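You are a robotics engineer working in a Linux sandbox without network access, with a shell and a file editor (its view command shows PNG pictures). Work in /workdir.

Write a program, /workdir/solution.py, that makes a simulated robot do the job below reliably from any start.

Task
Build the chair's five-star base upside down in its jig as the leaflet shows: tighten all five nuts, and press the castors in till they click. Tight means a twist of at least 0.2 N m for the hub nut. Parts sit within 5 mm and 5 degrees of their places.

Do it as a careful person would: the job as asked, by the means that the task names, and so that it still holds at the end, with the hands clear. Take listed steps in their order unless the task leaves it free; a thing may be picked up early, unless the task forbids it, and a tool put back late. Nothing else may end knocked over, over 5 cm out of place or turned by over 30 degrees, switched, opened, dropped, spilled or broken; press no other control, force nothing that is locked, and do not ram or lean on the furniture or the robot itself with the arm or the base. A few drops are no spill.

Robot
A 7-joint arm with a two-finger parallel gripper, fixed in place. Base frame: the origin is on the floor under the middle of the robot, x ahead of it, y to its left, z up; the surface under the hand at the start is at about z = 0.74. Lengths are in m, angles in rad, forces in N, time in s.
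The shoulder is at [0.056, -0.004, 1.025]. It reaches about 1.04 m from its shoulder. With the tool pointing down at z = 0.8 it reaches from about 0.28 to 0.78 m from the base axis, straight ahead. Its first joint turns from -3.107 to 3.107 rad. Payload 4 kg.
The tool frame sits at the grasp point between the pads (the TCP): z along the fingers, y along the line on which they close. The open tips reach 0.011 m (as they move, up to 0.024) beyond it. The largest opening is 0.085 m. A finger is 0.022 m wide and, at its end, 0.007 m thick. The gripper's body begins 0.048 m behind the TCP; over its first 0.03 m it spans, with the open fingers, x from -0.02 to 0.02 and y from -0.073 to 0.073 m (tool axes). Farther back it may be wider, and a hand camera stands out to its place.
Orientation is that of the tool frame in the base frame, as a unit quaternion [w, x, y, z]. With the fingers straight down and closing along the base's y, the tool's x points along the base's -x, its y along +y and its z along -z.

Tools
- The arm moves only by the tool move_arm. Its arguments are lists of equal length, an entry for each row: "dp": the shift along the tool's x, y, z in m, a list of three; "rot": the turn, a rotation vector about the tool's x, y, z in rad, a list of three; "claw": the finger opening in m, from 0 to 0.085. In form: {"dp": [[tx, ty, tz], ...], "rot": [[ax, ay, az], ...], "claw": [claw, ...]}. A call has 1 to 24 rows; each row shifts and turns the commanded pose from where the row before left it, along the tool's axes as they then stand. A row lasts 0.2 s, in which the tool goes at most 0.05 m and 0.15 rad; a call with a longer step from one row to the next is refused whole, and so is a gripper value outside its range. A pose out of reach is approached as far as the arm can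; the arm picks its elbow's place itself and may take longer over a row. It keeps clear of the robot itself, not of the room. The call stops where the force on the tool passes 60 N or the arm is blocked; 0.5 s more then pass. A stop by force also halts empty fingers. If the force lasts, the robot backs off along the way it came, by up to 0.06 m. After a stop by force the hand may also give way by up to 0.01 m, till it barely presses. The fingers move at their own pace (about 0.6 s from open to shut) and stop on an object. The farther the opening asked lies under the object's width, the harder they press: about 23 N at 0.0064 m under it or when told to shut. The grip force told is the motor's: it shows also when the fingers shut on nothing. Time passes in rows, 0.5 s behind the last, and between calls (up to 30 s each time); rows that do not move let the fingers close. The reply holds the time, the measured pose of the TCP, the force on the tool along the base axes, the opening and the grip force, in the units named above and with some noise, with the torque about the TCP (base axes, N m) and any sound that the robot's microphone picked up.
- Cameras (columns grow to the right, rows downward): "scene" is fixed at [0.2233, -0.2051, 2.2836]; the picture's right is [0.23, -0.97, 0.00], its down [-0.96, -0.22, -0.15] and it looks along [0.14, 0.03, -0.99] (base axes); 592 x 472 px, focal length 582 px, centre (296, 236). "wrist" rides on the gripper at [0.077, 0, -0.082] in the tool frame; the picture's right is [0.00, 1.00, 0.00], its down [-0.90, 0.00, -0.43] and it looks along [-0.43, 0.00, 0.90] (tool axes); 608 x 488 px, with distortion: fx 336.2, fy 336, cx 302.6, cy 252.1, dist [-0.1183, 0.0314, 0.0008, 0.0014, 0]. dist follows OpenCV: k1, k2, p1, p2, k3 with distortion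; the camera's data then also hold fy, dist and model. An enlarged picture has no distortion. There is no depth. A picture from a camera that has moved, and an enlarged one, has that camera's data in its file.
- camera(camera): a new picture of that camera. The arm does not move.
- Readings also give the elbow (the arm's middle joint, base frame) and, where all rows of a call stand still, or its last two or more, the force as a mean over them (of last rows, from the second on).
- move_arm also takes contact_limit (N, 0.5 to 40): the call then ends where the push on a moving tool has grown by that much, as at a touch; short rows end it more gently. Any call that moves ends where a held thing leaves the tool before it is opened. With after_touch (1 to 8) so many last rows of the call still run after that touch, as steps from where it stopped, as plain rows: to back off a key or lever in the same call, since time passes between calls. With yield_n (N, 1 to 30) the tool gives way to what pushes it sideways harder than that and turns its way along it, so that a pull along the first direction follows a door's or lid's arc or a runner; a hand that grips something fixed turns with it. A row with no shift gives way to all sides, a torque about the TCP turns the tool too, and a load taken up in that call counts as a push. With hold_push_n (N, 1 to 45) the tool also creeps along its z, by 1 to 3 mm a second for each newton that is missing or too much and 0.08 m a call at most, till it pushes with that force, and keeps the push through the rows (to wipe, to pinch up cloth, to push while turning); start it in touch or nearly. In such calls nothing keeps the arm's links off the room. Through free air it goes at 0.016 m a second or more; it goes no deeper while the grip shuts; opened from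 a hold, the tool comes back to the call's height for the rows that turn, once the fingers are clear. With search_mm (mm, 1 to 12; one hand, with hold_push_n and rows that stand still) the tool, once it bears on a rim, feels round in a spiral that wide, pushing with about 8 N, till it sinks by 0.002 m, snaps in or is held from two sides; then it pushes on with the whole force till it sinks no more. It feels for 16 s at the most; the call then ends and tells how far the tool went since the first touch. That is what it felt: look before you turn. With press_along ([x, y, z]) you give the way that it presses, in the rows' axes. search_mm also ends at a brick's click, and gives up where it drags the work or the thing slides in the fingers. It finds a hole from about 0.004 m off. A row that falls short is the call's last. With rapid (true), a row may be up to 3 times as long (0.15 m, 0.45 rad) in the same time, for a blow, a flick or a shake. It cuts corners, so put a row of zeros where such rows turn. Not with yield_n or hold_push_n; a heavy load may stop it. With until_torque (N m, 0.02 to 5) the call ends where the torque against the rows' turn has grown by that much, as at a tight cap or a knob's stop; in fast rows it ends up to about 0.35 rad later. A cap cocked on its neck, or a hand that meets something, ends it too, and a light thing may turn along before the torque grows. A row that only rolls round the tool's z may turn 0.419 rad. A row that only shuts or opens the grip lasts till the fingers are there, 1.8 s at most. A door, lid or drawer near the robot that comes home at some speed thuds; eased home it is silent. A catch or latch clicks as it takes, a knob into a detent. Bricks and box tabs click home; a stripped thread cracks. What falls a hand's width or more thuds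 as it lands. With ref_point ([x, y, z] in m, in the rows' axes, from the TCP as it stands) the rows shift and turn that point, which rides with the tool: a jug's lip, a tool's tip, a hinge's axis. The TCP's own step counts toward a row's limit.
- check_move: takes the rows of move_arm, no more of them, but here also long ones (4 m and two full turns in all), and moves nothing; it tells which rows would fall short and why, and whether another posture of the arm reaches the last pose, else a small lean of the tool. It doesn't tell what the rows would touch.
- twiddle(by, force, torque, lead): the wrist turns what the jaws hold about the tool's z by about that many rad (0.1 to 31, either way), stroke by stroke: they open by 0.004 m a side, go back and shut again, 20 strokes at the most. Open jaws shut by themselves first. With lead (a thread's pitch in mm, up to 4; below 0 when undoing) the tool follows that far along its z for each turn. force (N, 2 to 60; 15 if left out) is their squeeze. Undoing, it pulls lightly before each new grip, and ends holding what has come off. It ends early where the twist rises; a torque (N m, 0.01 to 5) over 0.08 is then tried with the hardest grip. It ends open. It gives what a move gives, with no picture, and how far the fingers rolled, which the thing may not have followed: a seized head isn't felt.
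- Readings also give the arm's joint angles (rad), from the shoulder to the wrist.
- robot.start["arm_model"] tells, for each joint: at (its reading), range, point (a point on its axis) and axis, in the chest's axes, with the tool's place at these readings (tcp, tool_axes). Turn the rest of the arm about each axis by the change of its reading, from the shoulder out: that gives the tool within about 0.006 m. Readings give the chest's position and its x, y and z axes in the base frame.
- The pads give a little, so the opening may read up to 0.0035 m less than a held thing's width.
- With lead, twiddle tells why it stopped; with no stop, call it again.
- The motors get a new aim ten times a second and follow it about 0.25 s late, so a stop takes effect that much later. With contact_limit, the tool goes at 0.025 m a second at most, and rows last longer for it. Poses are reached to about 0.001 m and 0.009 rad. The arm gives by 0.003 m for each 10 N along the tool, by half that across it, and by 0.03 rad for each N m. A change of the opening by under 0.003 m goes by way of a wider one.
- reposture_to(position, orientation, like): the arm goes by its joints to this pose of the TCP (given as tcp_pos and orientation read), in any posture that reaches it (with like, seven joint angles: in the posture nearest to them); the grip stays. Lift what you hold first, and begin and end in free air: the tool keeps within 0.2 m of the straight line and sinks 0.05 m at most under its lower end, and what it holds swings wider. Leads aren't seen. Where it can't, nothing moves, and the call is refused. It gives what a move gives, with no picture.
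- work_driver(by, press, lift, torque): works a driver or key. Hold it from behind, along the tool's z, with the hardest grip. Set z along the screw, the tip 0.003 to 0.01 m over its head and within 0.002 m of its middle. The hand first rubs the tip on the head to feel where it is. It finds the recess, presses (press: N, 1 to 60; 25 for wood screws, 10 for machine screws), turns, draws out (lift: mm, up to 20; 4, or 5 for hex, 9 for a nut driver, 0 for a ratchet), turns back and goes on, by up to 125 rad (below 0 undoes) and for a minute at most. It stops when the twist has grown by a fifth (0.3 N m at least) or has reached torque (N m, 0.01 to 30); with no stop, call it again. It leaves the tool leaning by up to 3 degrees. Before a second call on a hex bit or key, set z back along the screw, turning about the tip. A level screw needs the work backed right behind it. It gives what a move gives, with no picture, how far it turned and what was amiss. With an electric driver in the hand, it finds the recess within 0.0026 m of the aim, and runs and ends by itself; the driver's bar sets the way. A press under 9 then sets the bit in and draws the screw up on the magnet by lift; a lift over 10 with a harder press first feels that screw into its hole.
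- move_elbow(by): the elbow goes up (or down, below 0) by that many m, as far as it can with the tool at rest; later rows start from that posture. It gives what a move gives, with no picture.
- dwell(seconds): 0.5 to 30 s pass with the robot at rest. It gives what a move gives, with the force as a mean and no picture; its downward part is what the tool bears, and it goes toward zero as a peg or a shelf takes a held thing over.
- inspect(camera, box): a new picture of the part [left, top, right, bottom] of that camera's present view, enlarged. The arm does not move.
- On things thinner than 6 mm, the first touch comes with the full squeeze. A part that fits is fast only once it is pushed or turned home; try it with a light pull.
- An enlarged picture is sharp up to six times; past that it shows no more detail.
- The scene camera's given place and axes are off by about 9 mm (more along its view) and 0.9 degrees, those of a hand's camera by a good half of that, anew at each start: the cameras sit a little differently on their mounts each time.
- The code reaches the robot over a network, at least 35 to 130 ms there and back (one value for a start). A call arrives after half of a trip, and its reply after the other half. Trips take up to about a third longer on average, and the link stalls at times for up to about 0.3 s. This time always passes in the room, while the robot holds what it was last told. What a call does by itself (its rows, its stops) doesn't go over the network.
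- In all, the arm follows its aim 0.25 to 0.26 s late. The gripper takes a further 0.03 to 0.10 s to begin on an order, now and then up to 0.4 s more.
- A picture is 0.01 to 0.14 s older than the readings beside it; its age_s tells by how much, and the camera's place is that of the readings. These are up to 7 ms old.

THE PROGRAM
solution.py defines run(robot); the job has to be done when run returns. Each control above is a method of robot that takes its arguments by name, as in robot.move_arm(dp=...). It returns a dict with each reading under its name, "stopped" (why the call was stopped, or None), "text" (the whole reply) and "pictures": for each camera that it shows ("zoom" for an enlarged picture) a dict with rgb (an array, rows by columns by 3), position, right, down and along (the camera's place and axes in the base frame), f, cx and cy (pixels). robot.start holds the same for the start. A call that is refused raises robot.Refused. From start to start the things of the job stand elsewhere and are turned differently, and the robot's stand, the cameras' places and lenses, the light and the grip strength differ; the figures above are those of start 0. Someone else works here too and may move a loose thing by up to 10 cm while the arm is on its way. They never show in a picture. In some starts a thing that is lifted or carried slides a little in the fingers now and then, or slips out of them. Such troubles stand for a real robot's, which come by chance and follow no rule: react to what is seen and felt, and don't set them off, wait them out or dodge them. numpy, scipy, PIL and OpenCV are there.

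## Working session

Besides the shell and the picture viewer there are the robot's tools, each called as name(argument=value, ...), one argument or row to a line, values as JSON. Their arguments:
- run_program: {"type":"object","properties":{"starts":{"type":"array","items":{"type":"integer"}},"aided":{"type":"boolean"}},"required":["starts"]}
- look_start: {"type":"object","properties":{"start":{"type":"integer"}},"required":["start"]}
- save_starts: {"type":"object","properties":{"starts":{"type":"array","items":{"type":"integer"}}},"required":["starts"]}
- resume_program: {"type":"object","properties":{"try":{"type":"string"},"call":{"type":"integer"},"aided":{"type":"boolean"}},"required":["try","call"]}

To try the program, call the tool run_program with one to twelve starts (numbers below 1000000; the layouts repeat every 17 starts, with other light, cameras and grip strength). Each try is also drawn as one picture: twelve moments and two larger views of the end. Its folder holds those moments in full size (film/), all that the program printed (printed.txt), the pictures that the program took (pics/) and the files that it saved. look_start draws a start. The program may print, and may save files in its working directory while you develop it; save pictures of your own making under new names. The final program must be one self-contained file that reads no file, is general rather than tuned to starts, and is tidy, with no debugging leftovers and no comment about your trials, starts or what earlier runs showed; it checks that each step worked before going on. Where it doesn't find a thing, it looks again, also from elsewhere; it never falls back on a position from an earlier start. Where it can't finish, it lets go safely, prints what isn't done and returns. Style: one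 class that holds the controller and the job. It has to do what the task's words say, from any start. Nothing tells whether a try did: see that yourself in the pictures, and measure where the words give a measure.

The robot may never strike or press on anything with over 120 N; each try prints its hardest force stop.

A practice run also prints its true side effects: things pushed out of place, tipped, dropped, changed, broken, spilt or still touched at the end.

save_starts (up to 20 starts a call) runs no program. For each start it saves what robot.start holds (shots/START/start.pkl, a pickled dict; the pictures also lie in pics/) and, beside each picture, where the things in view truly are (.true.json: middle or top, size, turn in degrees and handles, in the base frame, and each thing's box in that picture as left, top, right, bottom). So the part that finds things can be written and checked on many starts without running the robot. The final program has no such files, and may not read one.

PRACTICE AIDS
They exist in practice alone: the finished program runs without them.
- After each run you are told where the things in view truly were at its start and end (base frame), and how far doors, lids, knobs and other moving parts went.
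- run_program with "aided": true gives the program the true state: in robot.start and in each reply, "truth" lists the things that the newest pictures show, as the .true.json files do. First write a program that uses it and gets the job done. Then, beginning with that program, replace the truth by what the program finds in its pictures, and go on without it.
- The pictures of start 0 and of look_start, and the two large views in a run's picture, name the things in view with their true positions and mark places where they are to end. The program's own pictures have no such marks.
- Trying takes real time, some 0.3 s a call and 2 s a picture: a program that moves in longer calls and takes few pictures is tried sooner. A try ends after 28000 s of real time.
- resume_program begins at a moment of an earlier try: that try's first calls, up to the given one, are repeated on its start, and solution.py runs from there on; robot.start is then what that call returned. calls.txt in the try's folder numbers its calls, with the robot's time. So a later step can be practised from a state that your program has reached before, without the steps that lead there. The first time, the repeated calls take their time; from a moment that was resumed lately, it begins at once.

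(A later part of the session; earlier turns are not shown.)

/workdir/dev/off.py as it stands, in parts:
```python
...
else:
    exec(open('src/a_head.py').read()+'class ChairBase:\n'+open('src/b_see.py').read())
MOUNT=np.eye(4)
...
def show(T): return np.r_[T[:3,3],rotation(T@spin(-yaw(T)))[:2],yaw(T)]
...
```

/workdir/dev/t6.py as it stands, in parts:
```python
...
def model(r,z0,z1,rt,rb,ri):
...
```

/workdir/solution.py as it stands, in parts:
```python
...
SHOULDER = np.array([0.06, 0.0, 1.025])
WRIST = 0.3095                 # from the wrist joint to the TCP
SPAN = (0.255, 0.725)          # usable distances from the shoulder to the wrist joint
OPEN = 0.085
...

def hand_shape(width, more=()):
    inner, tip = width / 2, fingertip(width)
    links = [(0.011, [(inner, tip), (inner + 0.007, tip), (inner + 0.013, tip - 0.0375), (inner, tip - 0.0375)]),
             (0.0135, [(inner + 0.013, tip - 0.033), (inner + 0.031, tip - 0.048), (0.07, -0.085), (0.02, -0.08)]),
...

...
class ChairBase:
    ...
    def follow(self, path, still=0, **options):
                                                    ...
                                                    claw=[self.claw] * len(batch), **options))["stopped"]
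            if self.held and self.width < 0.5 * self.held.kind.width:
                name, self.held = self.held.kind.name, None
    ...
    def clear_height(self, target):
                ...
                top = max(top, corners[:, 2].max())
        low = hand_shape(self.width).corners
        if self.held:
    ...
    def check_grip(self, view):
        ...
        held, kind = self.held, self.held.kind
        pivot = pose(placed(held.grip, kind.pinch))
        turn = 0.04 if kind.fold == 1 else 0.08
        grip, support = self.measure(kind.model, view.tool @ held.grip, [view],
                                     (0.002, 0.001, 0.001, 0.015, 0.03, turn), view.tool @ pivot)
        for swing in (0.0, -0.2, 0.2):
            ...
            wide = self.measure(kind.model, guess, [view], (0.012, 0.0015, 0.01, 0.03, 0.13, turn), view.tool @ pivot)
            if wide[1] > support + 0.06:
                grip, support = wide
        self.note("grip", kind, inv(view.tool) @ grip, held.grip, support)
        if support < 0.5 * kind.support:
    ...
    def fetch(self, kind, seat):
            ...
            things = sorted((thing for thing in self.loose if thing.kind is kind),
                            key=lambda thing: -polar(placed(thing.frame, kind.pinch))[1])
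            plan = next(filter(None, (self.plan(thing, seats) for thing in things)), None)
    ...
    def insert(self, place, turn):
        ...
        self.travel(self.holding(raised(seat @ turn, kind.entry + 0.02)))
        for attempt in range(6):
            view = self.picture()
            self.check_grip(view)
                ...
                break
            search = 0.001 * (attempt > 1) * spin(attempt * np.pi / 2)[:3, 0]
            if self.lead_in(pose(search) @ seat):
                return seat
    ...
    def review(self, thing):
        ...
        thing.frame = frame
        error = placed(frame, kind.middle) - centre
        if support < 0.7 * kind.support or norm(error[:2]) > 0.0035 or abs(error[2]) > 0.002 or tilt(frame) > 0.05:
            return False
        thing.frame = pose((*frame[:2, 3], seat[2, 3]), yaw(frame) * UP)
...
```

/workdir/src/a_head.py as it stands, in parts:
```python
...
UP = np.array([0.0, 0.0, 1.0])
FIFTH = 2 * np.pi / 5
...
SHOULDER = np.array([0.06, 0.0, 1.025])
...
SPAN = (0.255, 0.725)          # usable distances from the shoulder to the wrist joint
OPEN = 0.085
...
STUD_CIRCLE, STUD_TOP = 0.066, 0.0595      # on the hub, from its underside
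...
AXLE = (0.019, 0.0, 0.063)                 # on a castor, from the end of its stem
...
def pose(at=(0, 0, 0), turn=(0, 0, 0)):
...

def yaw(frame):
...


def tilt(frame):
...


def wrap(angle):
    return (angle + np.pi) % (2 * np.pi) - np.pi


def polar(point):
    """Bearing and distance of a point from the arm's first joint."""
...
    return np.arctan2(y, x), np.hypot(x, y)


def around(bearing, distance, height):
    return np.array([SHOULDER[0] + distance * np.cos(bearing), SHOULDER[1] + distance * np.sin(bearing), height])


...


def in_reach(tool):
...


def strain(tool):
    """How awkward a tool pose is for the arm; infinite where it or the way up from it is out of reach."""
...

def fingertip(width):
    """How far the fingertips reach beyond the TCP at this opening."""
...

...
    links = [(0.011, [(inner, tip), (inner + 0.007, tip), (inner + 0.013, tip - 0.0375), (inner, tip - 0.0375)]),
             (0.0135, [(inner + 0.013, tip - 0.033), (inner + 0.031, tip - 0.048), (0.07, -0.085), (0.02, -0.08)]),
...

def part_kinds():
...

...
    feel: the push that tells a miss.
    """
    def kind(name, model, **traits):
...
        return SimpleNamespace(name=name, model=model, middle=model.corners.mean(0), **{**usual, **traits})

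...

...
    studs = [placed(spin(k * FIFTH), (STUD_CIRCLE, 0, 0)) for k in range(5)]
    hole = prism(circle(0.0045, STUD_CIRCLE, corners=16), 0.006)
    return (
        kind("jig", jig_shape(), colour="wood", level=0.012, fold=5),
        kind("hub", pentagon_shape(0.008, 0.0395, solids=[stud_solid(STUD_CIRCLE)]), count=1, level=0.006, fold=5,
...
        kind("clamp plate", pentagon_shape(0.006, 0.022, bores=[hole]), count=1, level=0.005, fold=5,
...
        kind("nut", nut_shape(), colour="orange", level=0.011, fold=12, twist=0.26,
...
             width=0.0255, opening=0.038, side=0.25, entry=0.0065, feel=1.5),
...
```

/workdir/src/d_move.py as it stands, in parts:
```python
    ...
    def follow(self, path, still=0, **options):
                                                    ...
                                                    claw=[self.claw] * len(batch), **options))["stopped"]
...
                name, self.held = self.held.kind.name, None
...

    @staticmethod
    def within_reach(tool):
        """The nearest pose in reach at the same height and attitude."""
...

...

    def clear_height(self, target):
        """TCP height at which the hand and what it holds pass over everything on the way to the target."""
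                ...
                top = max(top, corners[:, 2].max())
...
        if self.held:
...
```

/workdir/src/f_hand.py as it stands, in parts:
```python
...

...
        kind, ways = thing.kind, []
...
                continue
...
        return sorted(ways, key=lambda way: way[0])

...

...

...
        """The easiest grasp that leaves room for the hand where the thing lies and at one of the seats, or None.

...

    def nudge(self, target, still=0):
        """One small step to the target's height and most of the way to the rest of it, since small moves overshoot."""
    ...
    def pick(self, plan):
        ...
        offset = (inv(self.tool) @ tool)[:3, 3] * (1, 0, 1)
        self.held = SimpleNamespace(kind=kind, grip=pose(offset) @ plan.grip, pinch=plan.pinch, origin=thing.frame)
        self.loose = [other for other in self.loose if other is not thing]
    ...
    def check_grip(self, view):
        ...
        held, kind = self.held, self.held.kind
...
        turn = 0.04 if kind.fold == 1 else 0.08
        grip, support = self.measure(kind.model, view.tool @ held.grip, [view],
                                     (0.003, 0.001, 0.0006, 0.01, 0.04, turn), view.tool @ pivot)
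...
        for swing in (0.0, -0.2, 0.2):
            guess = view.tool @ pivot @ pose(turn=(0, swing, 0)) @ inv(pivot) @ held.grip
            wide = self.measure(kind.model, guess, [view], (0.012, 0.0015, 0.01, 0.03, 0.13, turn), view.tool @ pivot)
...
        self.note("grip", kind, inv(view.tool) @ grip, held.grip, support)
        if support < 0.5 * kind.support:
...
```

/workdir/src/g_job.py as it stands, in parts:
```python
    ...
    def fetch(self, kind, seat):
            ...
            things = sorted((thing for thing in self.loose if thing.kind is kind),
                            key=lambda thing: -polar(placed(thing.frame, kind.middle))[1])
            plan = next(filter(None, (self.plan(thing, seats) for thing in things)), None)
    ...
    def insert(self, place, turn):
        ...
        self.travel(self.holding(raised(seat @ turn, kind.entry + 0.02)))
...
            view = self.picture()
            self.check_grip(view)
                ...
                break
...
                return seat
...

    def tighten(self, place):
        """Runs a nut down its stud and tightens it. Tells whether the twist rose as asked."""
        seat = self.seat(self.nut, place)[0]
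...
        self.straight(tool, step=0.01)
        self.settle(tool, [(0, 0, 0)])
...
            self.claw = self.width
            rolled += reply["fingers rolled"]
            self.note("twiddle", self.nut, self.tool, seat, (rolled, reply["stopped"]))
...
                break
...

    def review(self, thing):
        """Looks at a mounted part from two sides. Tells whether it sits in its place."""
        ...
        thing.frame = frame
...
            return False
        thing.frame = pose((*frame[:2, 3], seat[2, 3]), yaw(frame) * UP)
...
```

resume_program(
  try="018_start2",
  call=418,
)

```text
start 2: the program ran to its end; ended at 807 s after 20 calls; force stops 0; side effects: none; picture: runs/019_start2/film.png
truly, at the start (base frame, m): base hub middle [0.723, -0.332, 0.769], turned -113.0 degrees; clamp plate middle [0.485, -0.383, 0.751], turned -99.0 degrees; chair leg middle [0.369, 0.531, 0.759], turned 87.0 degrees; chair leg middle [0.424, 0.507, 0.759], turned 90.0 degrees; chair leg middle [0.511, 0.524, 0.759], turned 88.0 degrees; chair leg middle [0.606, 0.396, 0.759], turned 84.0 degrees; chair leg middle [0.734, 0.39, 0.759], turned 97.0 degrees; hub nut middle [0.311, 0.136, 0.747], turned -96.0 degrees; twin castor middle [0.33, -0.167, 0.791], turned -5.0 degrees; hub nut middle [0.409, 0.113, 0.747], turned -83.0 degrees; twin castor middle [0.33, -0.245, 0.791], turned 0.0 degrees; hub nut middle [0.301, 0.286, 0.747], turned -58.0 degrees; twin castor middle [0.33, -0.323, 0.791], turned 5.0 degrees; hub nut middle [0.341, 0.351, 0.747], turned -74.0 degrees; twin castor middle [0.33, -0.407, 0.791], turned -5.0 degrees; hub nut middle [0.308, 0.412, 0.747], turned -67.0 degrees
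truly, at the end (base frame, m): base hub middle [0.568, 0.05, 0.781], turned -90.0 degrees; clamp plate middle [0.573, 0.043, 0.803], turned -18.0 degrees; chair leg middle [0.407, 0.049, 0.779], turned -180.0 degrees; chair leg middle [0.523, -0.111, 0.779], turned -108.0 degrees; chair leg middle [0.712, -0.049, 0.779], turned -36.0 degrees; chair leg middle [0.522, 0.21, 0.779], turned 108.0 degrees; chair leg middle [0.711, 0.149, 0.779], turned 36.0 degrees; twin castor middle [0.33, -0.167, 0.791], turned -5.0 degrees; twin castor middle [0.33, -0.245, 0.791], turned 0.0 degrees; hub nut middle [0.301, 0.286, 0.747], turned -58.0 degrees; twin castor middle [0.33, -0.323, 0.791], turned 5.0 degrees; hub nut middle [0.341, 0.351, 0.747], turned -74.0 degrees; twin castor middle [0.33, -0.407, 0.791], turned -5.0 degrees; hub nut middle [0.629, 0.089, 0.807], turned -113.0 degrees; twin castor middle [0.33, -0.485, 0.791], turned 0.0 degrees; leaflet middle [0.942, 0.135, 0.873], turned -89.0 degrees
[-0.01, -0.03, -0.03] w 0.0381 None  
727.8 d [-1.5 -0.9 -2.3] tilt [-0.004  0.016] h 2.59 q [ 0.723  1.442  1.778  1.34  -1.499  1.813 -3.06 ] F [-0.6, -0.5, 0.3] T [0.03, 0.0, -0.01] w 0.0381 None  
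728.6 d [-2.7 -1.4 -2.2] tilt [-0.003  0.011] h 2.59 q [ 0.712  1.506  1.883  1.346 -1.583  1.901 -3.058] F [-0.2, -0.2, -0.4] T [0.01, -0.01, 0.04] w 0.0381 None  
729.5 d [-2.6 -0.2 -2.7] tilt [-0.004  0.014] h 2.59 q [ 0.717  1.496  1.866  1.346 -1.571  1.885 -3.058] F [0.3, 0.1, 0.6] T [0.0, 0.01, -0.02] w 0.0381 None  
730.4 d [-2.8 -0.6 -3.1] tilt [-0.005  0.012] h 2.59 q [ 0.717  1.497  1.868  1.346 -1.571  1.887 -3.058] F [0.3, -0.1, -0.3] T [-0.02, 0.0, 0.03] w 0.0381 None  
731.2 d [-2.8 -0.5 -3. ] tilt [-0.005  0.012] h 2.59 q [ 0.717  1.496  1.868  1.346 -1.571  1.887 -3.058] F [-1.0, 0.1, 0.4] T [0.0, 0.02, -0.02] w 0.0381 None  
732.0 d [-2.8 -0.5 -3. ] tilt [-0.005  0.012] h 2.59 q [ 0.717  1.496  1.868  1.346 -1.571  1.887 -3.058] F [0.1, -0.4, -0.7] T [-0.02, 0.0, 0.02] w 0.0381 None  
732.9 d [-2.8 -0.5 -3. ] tilt [-0.005  0.012] h 2.59 q [ 0.717  1.496  1.868  1.346 -1.571  1.887 -3.058] F [1.0, -0.3, 0.6] T [0.02, -0.01, -0.02] w 0.0381 None  
733.7 d [-2.8 -0.5 -3. ] tilt [-0.005  0.012] h 2.59 q [ 0.717  1.496  1.868  1.346 -1.571  1.887 -3.058] F [0.2, 0.4, 0.3] T [0.0, -0.04, -0.01] w 0.0381 None  
734.6 d [-2.8 -0.5 -3. ] tilt [-0.005  0.012] h 2.59 q [ 0.717  1.496  1.868  1.346 -1.571  1.887 -3.058] F [-0.3, 0.1, -0.4] T [0.0, 0.0, -0.01] w 0.0381 None  
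735.4 d [-2.8 -0.5 -3. ] tilt [-0.005  0.012] h 2.59 q [ 0.717  1.496  1.868  1.346 -1.571  1.887 -3.058] F [0.1, -1.0, 0.3] T [0.0, -0.02, -0.02] w 0.0381 None  
736.3 d [-2.8 -0.5 -3. ] tilt [-0.005  0.012] h 2.59 q [ 0.717  1.496  1.868  1.346 -1.571  1.887 -3.058] F [0.7, -0.5, -0.6] T [0.0, -0.04, 0.0] w 0.0381 None  
737.1 d [-2.8 -0.5 -3. ] tilt [-0.005  0.012] h 2.59 q [ 0.717  1.496  1.868  1.346 -1.571  1.887 -3.058] F [-0.3, 0.7, -0.3] T [-0.01, 0.0, 0.0] w 0.0381 None  
764.6 d [-0.4 -1.1 -2.6] tilt [-0.002  0.013] h -1.46 q [ 0.513  0.918  0.731  1.33  -0.641  1.131 -1.168] F [-0.1, 0.0, 0.1] T [-0.01, -0.03, 0.01] w 0.0381 None 3.002 3
782.5 d [-0.9 -1.4 -3. ] tilt [-0.001  0.013] h -2.37 q [ 0.529  0.927  0.764  1.335 -0.668  1.14  -2.059] F [0.0, -1.2, -0.4] T [0.03, 0.02, -0.03] w 0.0381 None 3.002 3
806.5 d [-0.3 -1.1 -3. ] tilt [0.011 0.01 ] h -2.24 q [ 0.494  0.897  0.674  1.346 -0.593  1.089 -1.976] F [-0.6, 0.4, 0.0] T [0.0, -0.01, -0.03] w 0.0381 None 3.002 3
```

```bash
cd /workdir; cat runs/019*/printed.txt
```

```text
660.0 d [0. 0. 0.] tilt [ 0.002 -0.006] h 0.16 q [-0.218  0.979 -0.792  1.285  0.707  1.159 -0.471] F [0.1, -0.1, -0.7] T [0.01, 0.01, 0.03] w 0.0381 None  
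722.2 d [-0.5 -1.4 -1.8] tilt [-0.012  0.008] h 3.11 q [ 0.494  0.913  0.693  1.312 -0.602  1.136 -2.911] F [-0.5, 0.3, 0.2] T [0.0, 0.02, 0.01] w 0.0381 None 15.882 6
t: 722.2
tcp_pos: [0.6287, 0.0883, 0.8298]
orientation: [-0.006, 0.017, 1.0, 0.004]
force: [-0.5, 0.3, 0.2]
mean force: [-0.05, 0.05, 0.02]
wrist_torque: [0.0, 0.02, 0.01]
width: 0.0381
grip_force: 0.0
joint angles: [0.494, 0.913, 0.693, 1.312, -0.602, 1.136, -2.911]
elbow: [0.3559, 0.1537, 1.2792]
chest position: [0.0001, -0.0001, 1.0248]
chest axes: [[1.0, 0.0, 0.0], [0.0, 1.0, 0.0], [0.0, 0.0, 1.0]]
fingers rolled: 15.882
strokes: 6
724.4 d [-1.4 -0.9 -2.7] tilt [-0.004  0.014] h 2.59 q [ 0.724  1.443  1.778  1.34  -1.499  1.813 -3.06 ] F [-0.3, 0.2, 0.1] T [0.01, 0.0, 0.04] w 0.0381 None  
725.3 d [-1.4 -0.9 -2.3] tilt [-0.004  0.016] h 2.59 q [ 0.723  1.442  1.778  1.34  -1.499  1.813 -3.06 ] F [-0.6, 0.8, -0.5] T [-0.05, -0.01, -0.05] w 0.0381 None  
726.1 d [-1.5 -1.  -2.3] tilt [-0.004  0.016] h 2.59 q [ 0.723  1.442  1.778  1.34  -1.499  1.813 -3.06 ] F [-0.5, 0.7, 0.0] T [0.0, 0.0, -0.01] w 0.0381 None  
727.0 d [-1.5 -1.  -2.4] tilt [-0.004  0.016] h 2.59 q [ 0.723  1.442  1.778  1.34  -1.499  1.813 -3.06 ] F [-0.5, 0.3, 0.0] T [-0.01, -0.03, -0.03] w 0.0381 None  
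727.8 d [-1.5 -0.9 -2.3] tilt [-0.004  0.016] h 2.59 q [ 0.723  1.442  1.778  1.34  -1.499  1.813 -3.06 ] F [-0.6, -0.5, 0.3] T [0.03, 0.0, -0.01] w 0.0381 None  
728.6 d [-2.7 -1.4 -2.2] tilt [-0.003  0.011] h 2.59 q [ 0.712  1.506  1.883  1.346 -1.583  1.901 -3.058] F [-0.2, -0.2, -0.4] T [0.01, -0.01, 0.04] w 0.0381 None  
729.5 d [-2.6 -0.2 -2.7] tilt [-0.004  0.014] h 2.59 q [ 0.717  1.496  1.866  1.346 -1.571  1.885 -3.058] F [0.3, 0.1, 0.6] T [0.0, 0.01, -0.02] w 0.0381 None  
730.4 d [-2.8 -0.6 -3.1] tilt [-0.005  0.012] h 2.59 q [ 0.717  1.497  1.868  1.346 -1.571  1.887 -3.058] F [0.3, -0.1, -0.3] T [-0.02, 0.0, 0.03] w 0.0381 None  
731.2 d [-2.8 -0.5 -3. ] tilt [-0.005  0.012] h 2.59 q [ 0.717  1.496  1.868  1.346 -1.571  1.887 -3.058] F [-1.0, 0.1, 0.4] T [0.0, 0.02, -0.02] w 0.0381 None  
732.0 d [-2.8 -0.5 -3. ] tilt [-0.005  0.012] h 2.59 q [ 0.717  1.496  1.868  1.346 -1.571  1.887 -3.058] F [0.1, -0.4, -0.7] T [-0.02, 0.0, 0.02] w 0.0381 None  
732.9 d [-2.8 -0.5 -3. ] tilt [-0.005  0.012] h 2.59 q [ 0.717  1.496  1.868  1.346 -1.571  1.887 -3.058] F [1.0, -0.3, 0.6] T [0.02, -0.01, -0.02] w 0.0381 None  
733.7 d [-2.8 -0.5 -3. ] tilt [-0.005  0.012] h 2.59 q [ 0.717  1.496  1.868  1.346 -1.571  1.887 -3.058] F [0.2, 0.4, 0.3] T [0.0, -0.04, -0.01] w 0.0381 None  
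734.6 d [-2.8 -0.5 -3. ] tilt [-0.005  0.012] h 2.59 q [ 0.717  1.496  1.868  1.346 -1.571  1.887 -3.058] F [-0.3, 0.1, -0.4] T [0.0, 0.0, -0.01] w 0.0381 None  
735.4 d [-2.8 -0.5 -3. ] tilt [-0.005  0.012] h 2.59 q [ 0.717  1.496  1.868  1.346 -1.571  1.887 -3.058] F [0.1, -1.0, 0.3] T [0.0, -0.02, -0.02] w 0.0381 None  
736.3 d [-2.8 -0.5 -3. ] tilt [-0.005  0.012] h 2.59 q [ 0.717  1.496  1.868  1.346 -1.571  1.887 -3.058] F [0.7, -0.5, -0.6] T [0.0, -0.04, 0.0] w 0.0381 None  
737.1 d [-2.8 -0.5 -3. ] tilt [-0.005  0.012] h 2.59 q [ 0.717  1.496  1.868  1.346 -1.571  1.887 -3.058] F [-0.3, 0.7, -0.3] T [-0.01, 0.0, 0.0] w 0.0381 None  
764.6 d [-0.4 -1.1 -2.6] tilt [-0.002  0.013] h -1.46 q [ 0.513  0.918  0.731  1.33  -0.641  1.131 -1.168] F [-0.1, 0.0, 0.1] T [-0.01, -0.03, 0.01] w 0.0381 None 3.002 3
782.5 d [-0.9 -1.4 -3. ] tilt [-0.001  0.013] h -2.37 q [ 0.529  0.927  0.764  1.335 -0.668  1.14  -2.059] F [0.0, -1.2, -0.4] T [0.03, 0.02, -0.03] w 0.0381 None 3.002 3
806.5 d [-0.3 -1.1 -3. ] tilt [0.011 0.01 ] h -2.24 q [ 0.494  0.897  0.674  1.346 -0.593  1.089 -1.976] F [-0.6, 0.4, 0.0] T [0.0, -0.01, -0.03] w 0.0381 None 3.002 3
```

```bash
cd /workdir; python3 - <<'E'
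p='src/a_head.py';s=open(p).read()
def rep(a,b,n=1):
    global s
    assert s.count(a)>=1,a
    s=s.replace(a,b)
rep('''WRIST = 0.3095                 # from the wrist joint to the TCP
''','''UPPER_ARM, FOREARM, WRIST = 0.421, 0.314, 0.3095
''')
a=s.index('def yaw(');b=s.index('def fingertip(')
s=s[:a]+'''def yaw(frame):
    """Turn about the vertical of a pose, or of each in an array, whether its z points up or down."""
    sign = np.sign(frame[..., 2, 2])
    return np.arctan2(frame[..., 1, 0] - sign * frame[..., 0, 1], frame[..., 0, 0] + sign * frame[..., 1, 1])


def tilt(frame):
    return np.arccos(np.clip(frame[..., 2, 2], -1, 1))


def wrap(angle):
    return (angle + np.pi) % (2 * np.pi) - np.pi


def polar(point):
    """Bearing and distance of a point from the arm's first joint."""
    x, y = point[..., 0] - SHOULDER[0], point[..., 1] - SHOULDER[1]
    return np.arctan2(y, x), np.hypot(x, y)


def around(bearing, distance, height):
    return np.array([SHOULDER[0] + distance * np.cos(bearing), SHOULDER[1] + distance * np.sin(bearing), height])


def hand_pose(at, heading, lean=0.0):
    """Fingers down and the camera towards the heading; lean swings the fingertips that way."""
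    return pose(at, heading * UP) @ pose(turn=(0, -lean, 0)) @ pose(turn=(np.pi, 0, 0))


def in_reach(tool):
    """Whether the arm, elbow up, gets to a tool pose with its wrist neither straight nor bent to the limit."""
    line = tool[..., :3, 3] - WRIST * tool[..., :3, 2] - SHOULDER
    span, level = norm(line, axis=-1), norm(line[..., :2], axis=-1)
    cosine = (FOREARM ** 2 + span ** 2 - UPPER_ARM ** 2) / (2 * FOREARM * span)
    slope = np.arctan2(line[..., 2], level) - np.arccos(np.clip(cosine, -1, 1))
    bend = np.cos(slope) * (line[..., :2] * tool[..., :2, 2]).sum(-1) / level + np.sin(slope) * tool[..., 2, 2]
    return (SPAN[0] < span) & (span < SPAN[1]) & (np.cos(2.0) < bend) & (bend < np.cos(0.15))


def strain(tool):
    """How awkward a tool pose is for the arm; infinite where it or the way up from it is out of reach."""
    cost = 0.3 * (np.pi - tilt(tool)) ** 2 + 0.003 * wrap(yaw(tool) - polar(tool[..., :3, 3])[0]) ** 2
    return np.where(in_reach(tool) & in_reach(raised(tool, 0.05)), cost, np.inf)


'''+s[b:]
rep('''def hand_shape(width, more=()):
    inner, tip = width / 2, fingertip(width)
''','''def hand_shape(width, tip=None, more=()):
    inner, tip = width / 2, tip or fingertip(width)
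''')
s=s[:s.index('def part_kinds')]+'''def part_kinds():
    """For each kind of part: how it looks, lies, is gripped and is put in place.

    level: height of its outline. fold: its symmetry. turns: ways round that look alike from above. support: least
    share of its edges that must show. attitudes: turns from upright in which it may lie or be set down.
    holds: points between the pads, each with its closing line. bite: how far the fingertips pass that point.
    side: the hand's largest sideways lean on it. entry: height over the seat at which the close fit begins.
    pins: the points that have to line up there. front: how far they must stand out on the camera's side.
    feel: the push that tells a miss.
    """
    def kind(name, model, **traits):
        usual = dict(count=5, colour="grey", fold=1, turns=1, twist=0.08, rest=np.eye(4), attitudes=[(0, 0, 0)],
                     support=0.45, side=0.0, pins=[(0, 0, 0)], front=-1.0, feel=2.0)
        return SimpleNamespace(name=name, model=model, middle=model.corners.mean(0), **{**usual, **traits})

    def all_round(height, count):
        return [((0, 0, height), spin(np.pi * k / count)[:3, 0]) for k in range(count)]

    x, y, z = np.eye(3)
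    studs = [placed(spin(k * FIFTH), (STUD_CIRCLE, 0, 0)) for k in range(5)]
    hole = prism(circle(0.0045, STUD_CIRCLE, corners=16), 0.006)
    return (
        kind("jig", jig_shape(), colour="wood", level=0.012, fold=5),
        kind("hub", pentagon_shape(0.008, 0.0395, solids=[stud_solid(STUD_CIRCLE)]), count=1, level=0.006, fold=5,
             support=0.55, holds=all_round(0.032, 20), bite=0.012, width=0.0565, opening=0.072, entry=0.007, pins=studs),
        kind("leg", leg_shape(), level=0.03, turns=2,
             attitudes=[np.radians(roll) * x for roll in (0, 30, -30, 90, -90, 120, -120, 180)],
             holds=[((0.078, 0, 0.016), y), ((0.078, 0, 0.0145), z)], bite=0.012, width=0.0283, opening=0.042,
             side=0.45, entry=STUD_TOP - 0.008, front=0.03, feel=0.9),
        kind("clamp plate", pentagon_shape(0.006, 0.022, bores=[hole]), count=1, level=0.005, fold=5,
             holds=all_round(0.016, 20), bite=0.007, width=0.0565, opening=0.072, entry=STUD_TOP - 0.04, pins=studs),
        kind("nut", nut_shape(), colour="orange", level=0.011, fold=12, twist=0.26,
             attitudes=[np.radians(roll) * x for roll in (0, 90, 180)], holds=all_round(0.009, 6), bite=0.006,
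             width=0.0255, opening=0.038, side=0.25, entry=0.0065, feel=1.5),
        kind("castor", castor_shape(), level=0.07, turns=4, twist=0.25, support=0.55,
             rest=pose((0, 0, 0.0085), 0.05 * y), attitudes=[1.42 * y, -0.98 * y, np.pi / 2 * x, -np.pi / 2 * x],
             holds=[(AXLE, y), (AXLE + 0.024 * y, x), (AXLE - 0.024 * y, x)], bite=0.016, width=0.052, opening=0.066,
             entry=0.0215, front=0.03))


'''
open(p,'w').write(s)

p='src/d_move.py';s=open(p).read()
rep('''if self.held and self.width < 0.5 * self.held.kind.width:''','''if self.held and (self.width < 0.5 * self.held.kind.width or "left the tool" in (stopped or "")):''')
rep('''    def clear_height(self, target):''','''    def hand(self, width, tip=None):
        """Model of the gripper with its camera and wrist."""
        camera = placed(self.camera_in_tool, prism(oblong(-0.025, 0.025, 0.022, 0.004), -0.03, 0.008))
        return hand_shape(width, tip, [camera, prism(circle(0.047, corners=8), -0.16, -WRIST)])

    def clear_height(self, target):''')
rep("low = hand_shape(self.width).corners","low = self.hand(self.width).corners")
open(p,'w').write(s)

p='src/f_hand.py';s=open(p).read()
a=s.index('    @staticmethod\n    def grasps');b=s.index('    def nudge')
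s=s[:a]+'''    def grasps(self, thing, hand):
        """Ways to take a thing, easiest first: cost, tool pose, and the grip once the thing has squared up to the pads."""
        kind, ways = thing.kind, []
        styles = list(product(np.linspace(-1.2, 1.2, 41), (1.0, 0.7, 0.35)))
        local = np.array([hand_pose((0, 0, 0), 0.0, lean) @ pose((bite * kind.bite - fingertip(kind.width)) * UP)
                          for lean, bite in styles])
        shallow = np.array([0.15 * (1 - bite) for _, bite in styles])
        for (point, line), sign in product(kind.holds, (1, -1)):
            across = sign * thing.frame[:3, :3] @ line
            if abs(across[2]) > 0.55:
                continue
            heading, slope = np.arctan2(-across[0], across[1]), np.arcsin(across[2])
            square = pose(placed(thing.frame, point), heading * UP) @ pose(turn=(slope, 0, 0))
            grips = inv(square @ local) @ thing.frame
            for side in np.unique(np.linspace(-1, 1, 11) * kind.side):
                tools = square @ pose(turn=(side, 0, 0)) @ local
                costs = strain(tools) + shallow + side ** 2
                usable = np.isfinite(costs) & (self.lowest(hand, tools) > 0.0022)
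                ways += [(costs[k], tools[k], grips[k], point) for k in np.nonzero(usable)[0]]
        return sorted(ways, key=lambda way: way[0])

    def lowest(self, model, frames):
        """Height over the table of a model's lowest point, for an array of its poses."""
        return (frames[:, 2, :3] @ model.corners.T).min(1) + frames[:, 2, 3] - self.table

    def landing(self, grip, hand, seats, things, limit=np.inf):
        """Cost and pose of the easiest of these seats for a thing in this grip, raised a little if the hand needs it."""
        tools = seats @ inv(grip)
        lifts = np.maximum(0.0, 0.002 - self.lowest(hand, tools))
        tools[:, 2, 3] += lifts
        costs = np.where(lifts < 0.015, strain(tools) + 20 * lifts, np.inf)
        for k in np.argsort(costs)[:3]:
            cost = costs[k] + self.crowding(hand, tools[k], things) if costs[k] < limit else np.inf
            if cost < limit:
                return cost, tools[k] @ grip
        return np.inf, None

    def plan(self, thing, seats, aimed=True):
        """The easiest grasp that leaves room for the hand where the thing lies and at one of the seats, or None.

        For an aimed move, the camera has to see the thing's pins.
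        """
        kind = thing.kind
        hand = self.hand(kind.opening, fingertip(kind.width))
        others = [other for other in self.loose + self.built if other is not thing]
        best, chosen = np.inf, None
        for cost, tool, grip, pinch in self.grasps(thing, hand):
            if cost >= best:
                break
            if aimed and placed(grip, kind.pins[0])[0] < kind.front:
                continue
            more, seat = self.landing(grip, hand, np.array(seats), others, best - cost)
            if seat is not None:
                cost += more + self.crowding(hand, tool, others + [thing])
                if cost < best:
                    best, chosen = cost, SimpleNamespace(thing=thing, tool=tool, grip=grip, pinch=pinch, seat=seat)
        return chosen

'''+s[b:]
rep("origin=thing.frame)","pinch=plan.pinch, origin=thing.frame)")
rep("pivot = pose(placed(held.grip, kind.pinch))","pivot = pose(placed(held.grip, held.pinch))")
rep('''        for swing in (0.0, -0.2, 0.2):
            guess''','''        needed = support + 0.1
        for swing in (0.0, -0.2, 0.2):
            guess''')
rep('''            if wide[1] > support + 0.06:
                grip, support = wide
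''','''            if wide[1] > needed:
                (grip, support), needed = wide, wide[1]
''')
rep("(0.002, 0.001, 0.001, 0.015, 0.03, turn)","(0.003, 0.001, 0.0006, 0.01, 0.04, turn)")
open(p,'w').write(s)

p='src/g_job.py';s=open(p).read()
rep("polar(placed(thing.frame, kind.pinch))","polar(placed(thing.frame, kind.middle))")
a=s.index('    def tighten');b=s.index('    def review')
s=s[:a]+'''    def tighten(self, place):
        """Runs a nut down its stud and tightens it. Tells whether the twist rose as asked."""
        seat = self.seat(self.nut, place)[0]
        tool = hand_pose(raised(seat, 0.003 + fingertip(self.nut.width))[:3, 3], yaw(self.tool))
        self.straight(tool, step=0.01)
        self.settle(tool, [(0, 0, 0)])
        rolled = 0.0
        for _ in range(5):
            reply = self.read(self.robot.twiddle(by=min(31.0, 52 - rolled), lead=PITCH_MM, torque=0.27))
            self.claw = self.width
            rolled += reply["fingers rolled"]
            self.note("twiddle", self.nut, self.tool, seat, (rolled, reply["stopped"]))
            if reply["stopped"] or rolled > 50:
                break
        return "torque" in (reply["stopped"] or "")

'''+s[b:]
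rep('''        error = placed(frame, kind.middle) - centre
        if support < 0.7 * kind.support or norm(error[:2]) > 0.0035 or abs(error[2]) > 0.002 or tilt(frame) > 0.05:
''','''        rise = placed(frame, kind.model.corners)[:, 2] - placed(seat, kind.model.corners)[:, 2]
        if support < 0.7 * kind.support or norm(placed(frame, kind.middle) - centre) > 0.0035 or rise.max() > 0.003:
''')
rep('''search = 0.001 * (attempt > 1) * spin(attempt * np.pi / 2)[:3, 0]
            if self.lead_in(pose(search) @ seat):''','''if self.lead_in(seat @ pose((*offset, 0))):''')
rep('''        for attempt in range(6):
            view = self.picture()''','''        for offset in 0.0012 * np.array([(0, 0), (0, 0), (-1, 0), (1, 0), (0, 1), (0, -1), (-2, 0), (2, 0)]):
            view = self.picture()''')
open(p,'w').write(s)
E
python3 - <<'E'
import sys;sys.path.insert(0,'/workdir/dev')
import os;os.chdir('/workdir')
exec(open('dev/off.py').read())
m=castor_shape();H=ConvexHull(m.corners)
eq=np.unique(H.equations.round(4),axis=0)
com=np.array([.016,0,.056])
for e in eq:
    if abs(e[1])<.02 and e[2]<0: print(e,round(np.arctan2(e[0],-e[2]),3))
E
python3 dev/t4.py | grep -v "castor [1-4] \[" | cut -c1-220
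```

```text
[ 0.  0. -1.  0.] 0.0
[ 0.8091 -0.     -0.5877 -0.0033] 0.943
[ 0.8819 -0.     -0.4714 -0.0119] 1.08
[ 0.9569 -0.     -0.2903 -0.0247] 1.276
[ 0.9952 -0.     -0.098  -0.0375] 1.473
hub 0.6 [[0.481, -0.608, 0.773]] [(0.723, -0.476, 0.05, 0.88)]
leg 4.2 [[0.535, -0.794, 0.76], [0.427, -0.794, 0.76], [0.469, 0.172, 0.76], [0.85, -0.026, 0.76], [0.523, 0.175, 0.76]] [(0.457, 0.295, 1.61, 0.67), (0.597, 0.275, 1.6, 0.66), (0.523, 0.296, 1.63, 0.66), (0.398, 0.238, 
clamp plate 0.3 [] [(0.481, -0.607, 0.6, 0.73)]
nut 0.7 [] [(0.282, -0.037, 0.02, 0.84), (0.401, 0.026, 0.04, 0.8), (0.292, 0.077, 0.03, 0.77), (0.431, 0.089, 0.0, 0.77), (0.346, 0.089, 0.01, 0.76)]
castor 3.6 [[0.334, -0.698, 0.8], [0.529, -0.773, 0.8], [0.502, 0.106, 0.8], [0.732, -0.312, 0.8], [0.497, -0.384, 0.8]] [(0.328, -0.523, 0.09, 0.76), (0.329, -0.606, -0.09, 0.74), (0.328, -0.366, -0.09, 0.74), (0.328, -
hub 0 [ 0.7234 -0.4761] 0.1 (array([ 0.7217, -0.4739,  0.7798, -0.2804, -0.2258, -0.8927]), array([ 0.573 , -0.1489,  0.7918, -0.1099, -0.3428, -0.3101]))
leg 0 [0.4608 0.1925] 0.0 (array([ 0.4581,  0.2705,  0.7682, -0.    ,  0.    , -1.5354]), array([ 0.6918, -0.0646,  0.7882,  0.    ,  0.    , -2.5092]))
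leg 0 [0.6002 0.1724] 0.0 (array([ 0.5981,  0.2503,  0.7682, -0.    ,  0.    , -1.5445]), array([ 0.6918, -0.0646,  0.7882,  0.    ,  0.    , -2.5092]))
leg 0 [0.5289 0.1941] 0.0 (array([ 0.5242,  0.2719,  0.7682, -0.    ,  0.    , -1.5104]), array([ 0.6918, -0.0646,  0.7882,  0.    ,  0.    , -2.5092]))
leg 0 [0.3923 0.136 ] 0.0 (array([ 0.3967,  0.2139,  0.7682,  0.    ,  0.    , -1.6269]), array([ 0.6918, -0.0646,  0.7882,  0.    ,  0.    , -2.5092]))
leg 0 [0.7845 0.0996] 0.0 (array([ 0.7485,  0.1688,  0.7682, -0.    ,  0.    , -1.0914]), array([ 0.6918, -0.0646,  0.7882,  0.    ,  0.    , -2.5092]))
clamp plate 0 [ 0.4812 -0.6074] 0.6 (array([ 0.4808, -0.6059,  0.7692, -0.1153, -0.0333, -1.2898]), array([ 0.5741, -0.1497,  0.8212,  0.0005, -0.12  ,  0.004 ]))
nut 0 [ 0.2822 -0.0369] 0.1 (array([ 0.2837, -0.0366,  0.7692, -0.0148,  0.0767, -0.505 ]), array([ 0.63  , -0.1112,  0.8338,  0.0242,  0.0549, -0.4148]))
nut 0 [0.4005 0.0257] 0.1 (array([ 0.4005,  0.0257,  0.7674, -0.    , -0.    ,  0.0425]), array([ 0.6289, -0.1107,  0.832 , -0.    ,  0.    , -0.4148]))
nut 0 [0.2916 0.0768] 0.1 (array([ 0.2925,  0.0774,  0.7674, -0.0317,  0.0509,  0.5574]), array([ 0.6299, -0.1112,  0.832 ,  0.0242,  0.0549, -0.4148]))
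nut 0 [0.4312 0.0893] 0.1 (array([ 0.4312,  0.0893,  0.7674, -0.    , -0.    ,  0.0034]), array([ 0.6289, -0.1107,  0.832 , -0.    ,  0.    , -0.4148]))
nut 0 [0.3463 0.0893] 0.1 (array([ 0.3463,  0.0893,  0.7674, -0.    , -0.    ,  0.5297]), array([ 0.6289, -0.1107,  0.832 , -0.    ,  0.    , -0.4148]))
castor 0 [ 0.312  -0.5249] 0.1 (array([ 0.3323, -0.523 ,  0.8203,  0.0163, -0.1793, -3.051 ]), array([ 0.807 ,  0.0198,  0.8492,  0.1359, -0.1855, -2.5092]))
castor 0 [ 0.3124 -0.6049] 0.0 (array([ 0.3336, -0.6067,  0.8156, -0.0156, -0.1793,  3.0548]), array([ 0.8079,  0.0204,  0.8445,  0.1359, -0.1855, -2.5092]))
castor 0 [ 0.3112 -0.3649] 0.2 (array([ 0.3316, -0.3667,  0.8203, -0.016 , -0.1793,  3.0527]), array([ 0.807 ,  0.0198,  0.8492,  0.1359, -0.1855, -2.5092]))
castor 0 [ 0.3114 -0.4447] 0.2 (array([ 0.3319, -0.4447,  0.8203,  0.0004, -0.18  , -3.1393]), array([ 0.807 ,  0.0198,  0.8492,  0.1359, -0.1855, -2.5092]))
hub 0.6 [[0.493, -0.383, 0.773]] [(0.73, -0.334, 0.23, 0.82)]
leg 3.3 [[0.751, 0.277, 0.76], [0.841, 0.226, 0.76], [0.847, 0.028, 0.76]] [(0.734, 0.39, 1.7, 0.68), (0.606, 0.396, 1.46, 0.67), (0.511, 0.525, 1.54, 0.66), (0.425, 0.508, 1.58, 0.61), (0.37, 0.531, 1.53, 0.54)]
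clamp plate 0.3 [] [(0.493, -0.384, 0.47, 0.66)]
nut 0.6 [] [(0.409, 0.114, -0.01, 0.83), (0.311, 0.136, 0.05, 0.82), (0.301, 0.287, 0.02, 0.81), (0.308, 0.412, 0.04, 0.8), (0.341, 0.351, -0.01, 0.78)]
castor 5.0 [[0.506, 0.269, 0.8], [0.48, -0.219, 0.8], [0.756, -0.09, 0.8], [0.826, 0.316, 0.8], [0.761, 0.207, 0.8]] [(0.328, -0.166, -0.09, 0.7), (0.328, -0.406, -0.09, 0.68), (0.328, -0.485, -0.0, 0.67), (0.327, -0.244
hub 0 [ 0.7302 -0.3344] 0.1 (array([ 0.7292, -0.3343,  0.7803, -0.0105, -0.1195, -0.0877]), array([ 0.5744,  0.0501,  0.7923,  0.037 , -0.1141,  0.3139]))
leg 0 [0.7472 0.2886] 0.0 (array([ 0.7346,  0.3657,  0.7717,  0.0226, -0.1786, -1.4447]), array([ 0.6918,  0.135 ,  0.792 ,  0.    ,  0.    , -2.5136]))
leg 0 [0.5946 0.2946] 0.0 (array([ 0.6034,  0.3721,  0.7684,  0.    ,  0.    , -1.6839]), array([ 0.6918,  0.135 ,  0.7884,  0.    ,  0.    , -2.5136]))
leg 0 [0.5081 0.4228] 0.0 (array([ 0.5102,  0.5008,  0.7684,  0.    ,  0.    , -1.5983]), array([ 0.6918,  0.135 ,  0.7884,  0.    ,  0.    , -2.5136]))
leg 0 [0.4253 0.4056] 0.0 (array([ 0.4248,  0.4836,  0.7684, -0.    ,  0.    , -1.564 ]), array([ 0.6918,  0.135 ,  0.7884,  0.    ,  0.    , -2.5136]))
leg 0 [0.3656 0.429 ] 0.0 (array([ 0.3689,  0.5069,  0.7684,  0.    ,  0.    , -1.6134]), array([ 0.6918,  0.135 ,  0.7884,  0.    ,  0.    , -2.5136]))
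clamp plate 0 [ 0.4929 -0.3837] 0.1 (array([ 0.4929, -0.3837,  0.7694, -0.    ,  0.    , -0.9484]), array([ 0.5753,  0.0504,  0.8214, -0.    , -0.    ,  0.4709]))
nut 0 [0.409  0.1138] 0.1 (array([ 0.409 ,  0.1138,  0.7675, -0.    , -0.    ,  0.51  ]), array([ 0.6287,  0.0892,  0.8321, -0.    , -0.    ,  0.1044]))
nut 0 [0.3111 0.136 ] 0.1 (array([ 0.3111,  0.136 ,  0.7675, -0.    , -0.    ,  0.5692]), array([ 0.6287,  0.0892,  0.8321, -0.    , -0.    ,  0.1044]))
nut 0 [0.3013 0.2869] 0.1 (array([ 0.3013,  0.2869,  0.7675, -0.    , -0.    ,  1.0647]), array([ 0.6287,  0.0892,  0.8321, -0.    , -0.    ,  0.1044]))
nut 0 [0.3079 0.4119] 0.1 (array([ 0.3079,  0.4119,  0.7675, -0.    , -0.    ,  1.0838]), array([ 0.6287,  0.0892,  0.8321, -0.    , -0.    ,  0.1044]))
nut 0 [0.341  0.3509] 0.1 (array([ 0.341 ,  0.3509,  0.7675, -0.    , -0.    ,  1.0407]), array([ 0.6287,  0.0892,  0.8321, -0.    , -0.    ,  0.1044]))
castor 0 [ 0.3116 -0.1646] 0.1 (array([ 0.3314, -0.1664,  0.8203, -0.0219, -0.239 ,  3.0504]), array([ 0.8069,  0.2186,  0.8492,  0.1704, -0.2347, -2.5136]))
castor 0 [ 0.3114 -0.4049] 0.1 (array([ 0.3311, -0.4066,  0.8203, -0.0215, -0.239 ,  3.0521]), array([ 0.8069,  0.2186,  0.8492,  0.1704, -0.2347, -2.5136]))
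castor 0 [ 0.3114 -0.4846] 0.1 (array([ 0.3312, -0.4846,  0.8203, -0.0001, -0.24  ,  3.1413]), array([ 0.8069,  0.2186,  0.8492,  0.1704, -0.2347, -2.5136]))
castor 0 [ 0.3109 -0.2446] 0.2 (array([ 0.3308, -0.2444,  0.8203,  0.0027, -0.24  , -3.1303]), array([ 0.8069,  0.2186,  0.8492,  0.1704, -0.2347, -2.5136]))
castor 0 [ 0.311  -0.3244] 0.1 (array([ 0.3319, -0.3227,  0.8156,  0.0198, -0.2392, -3.0589]), array([ 0.808 ,  0.2194,  0.8446,  0.1704, -0.2347, -2.5136]))
```

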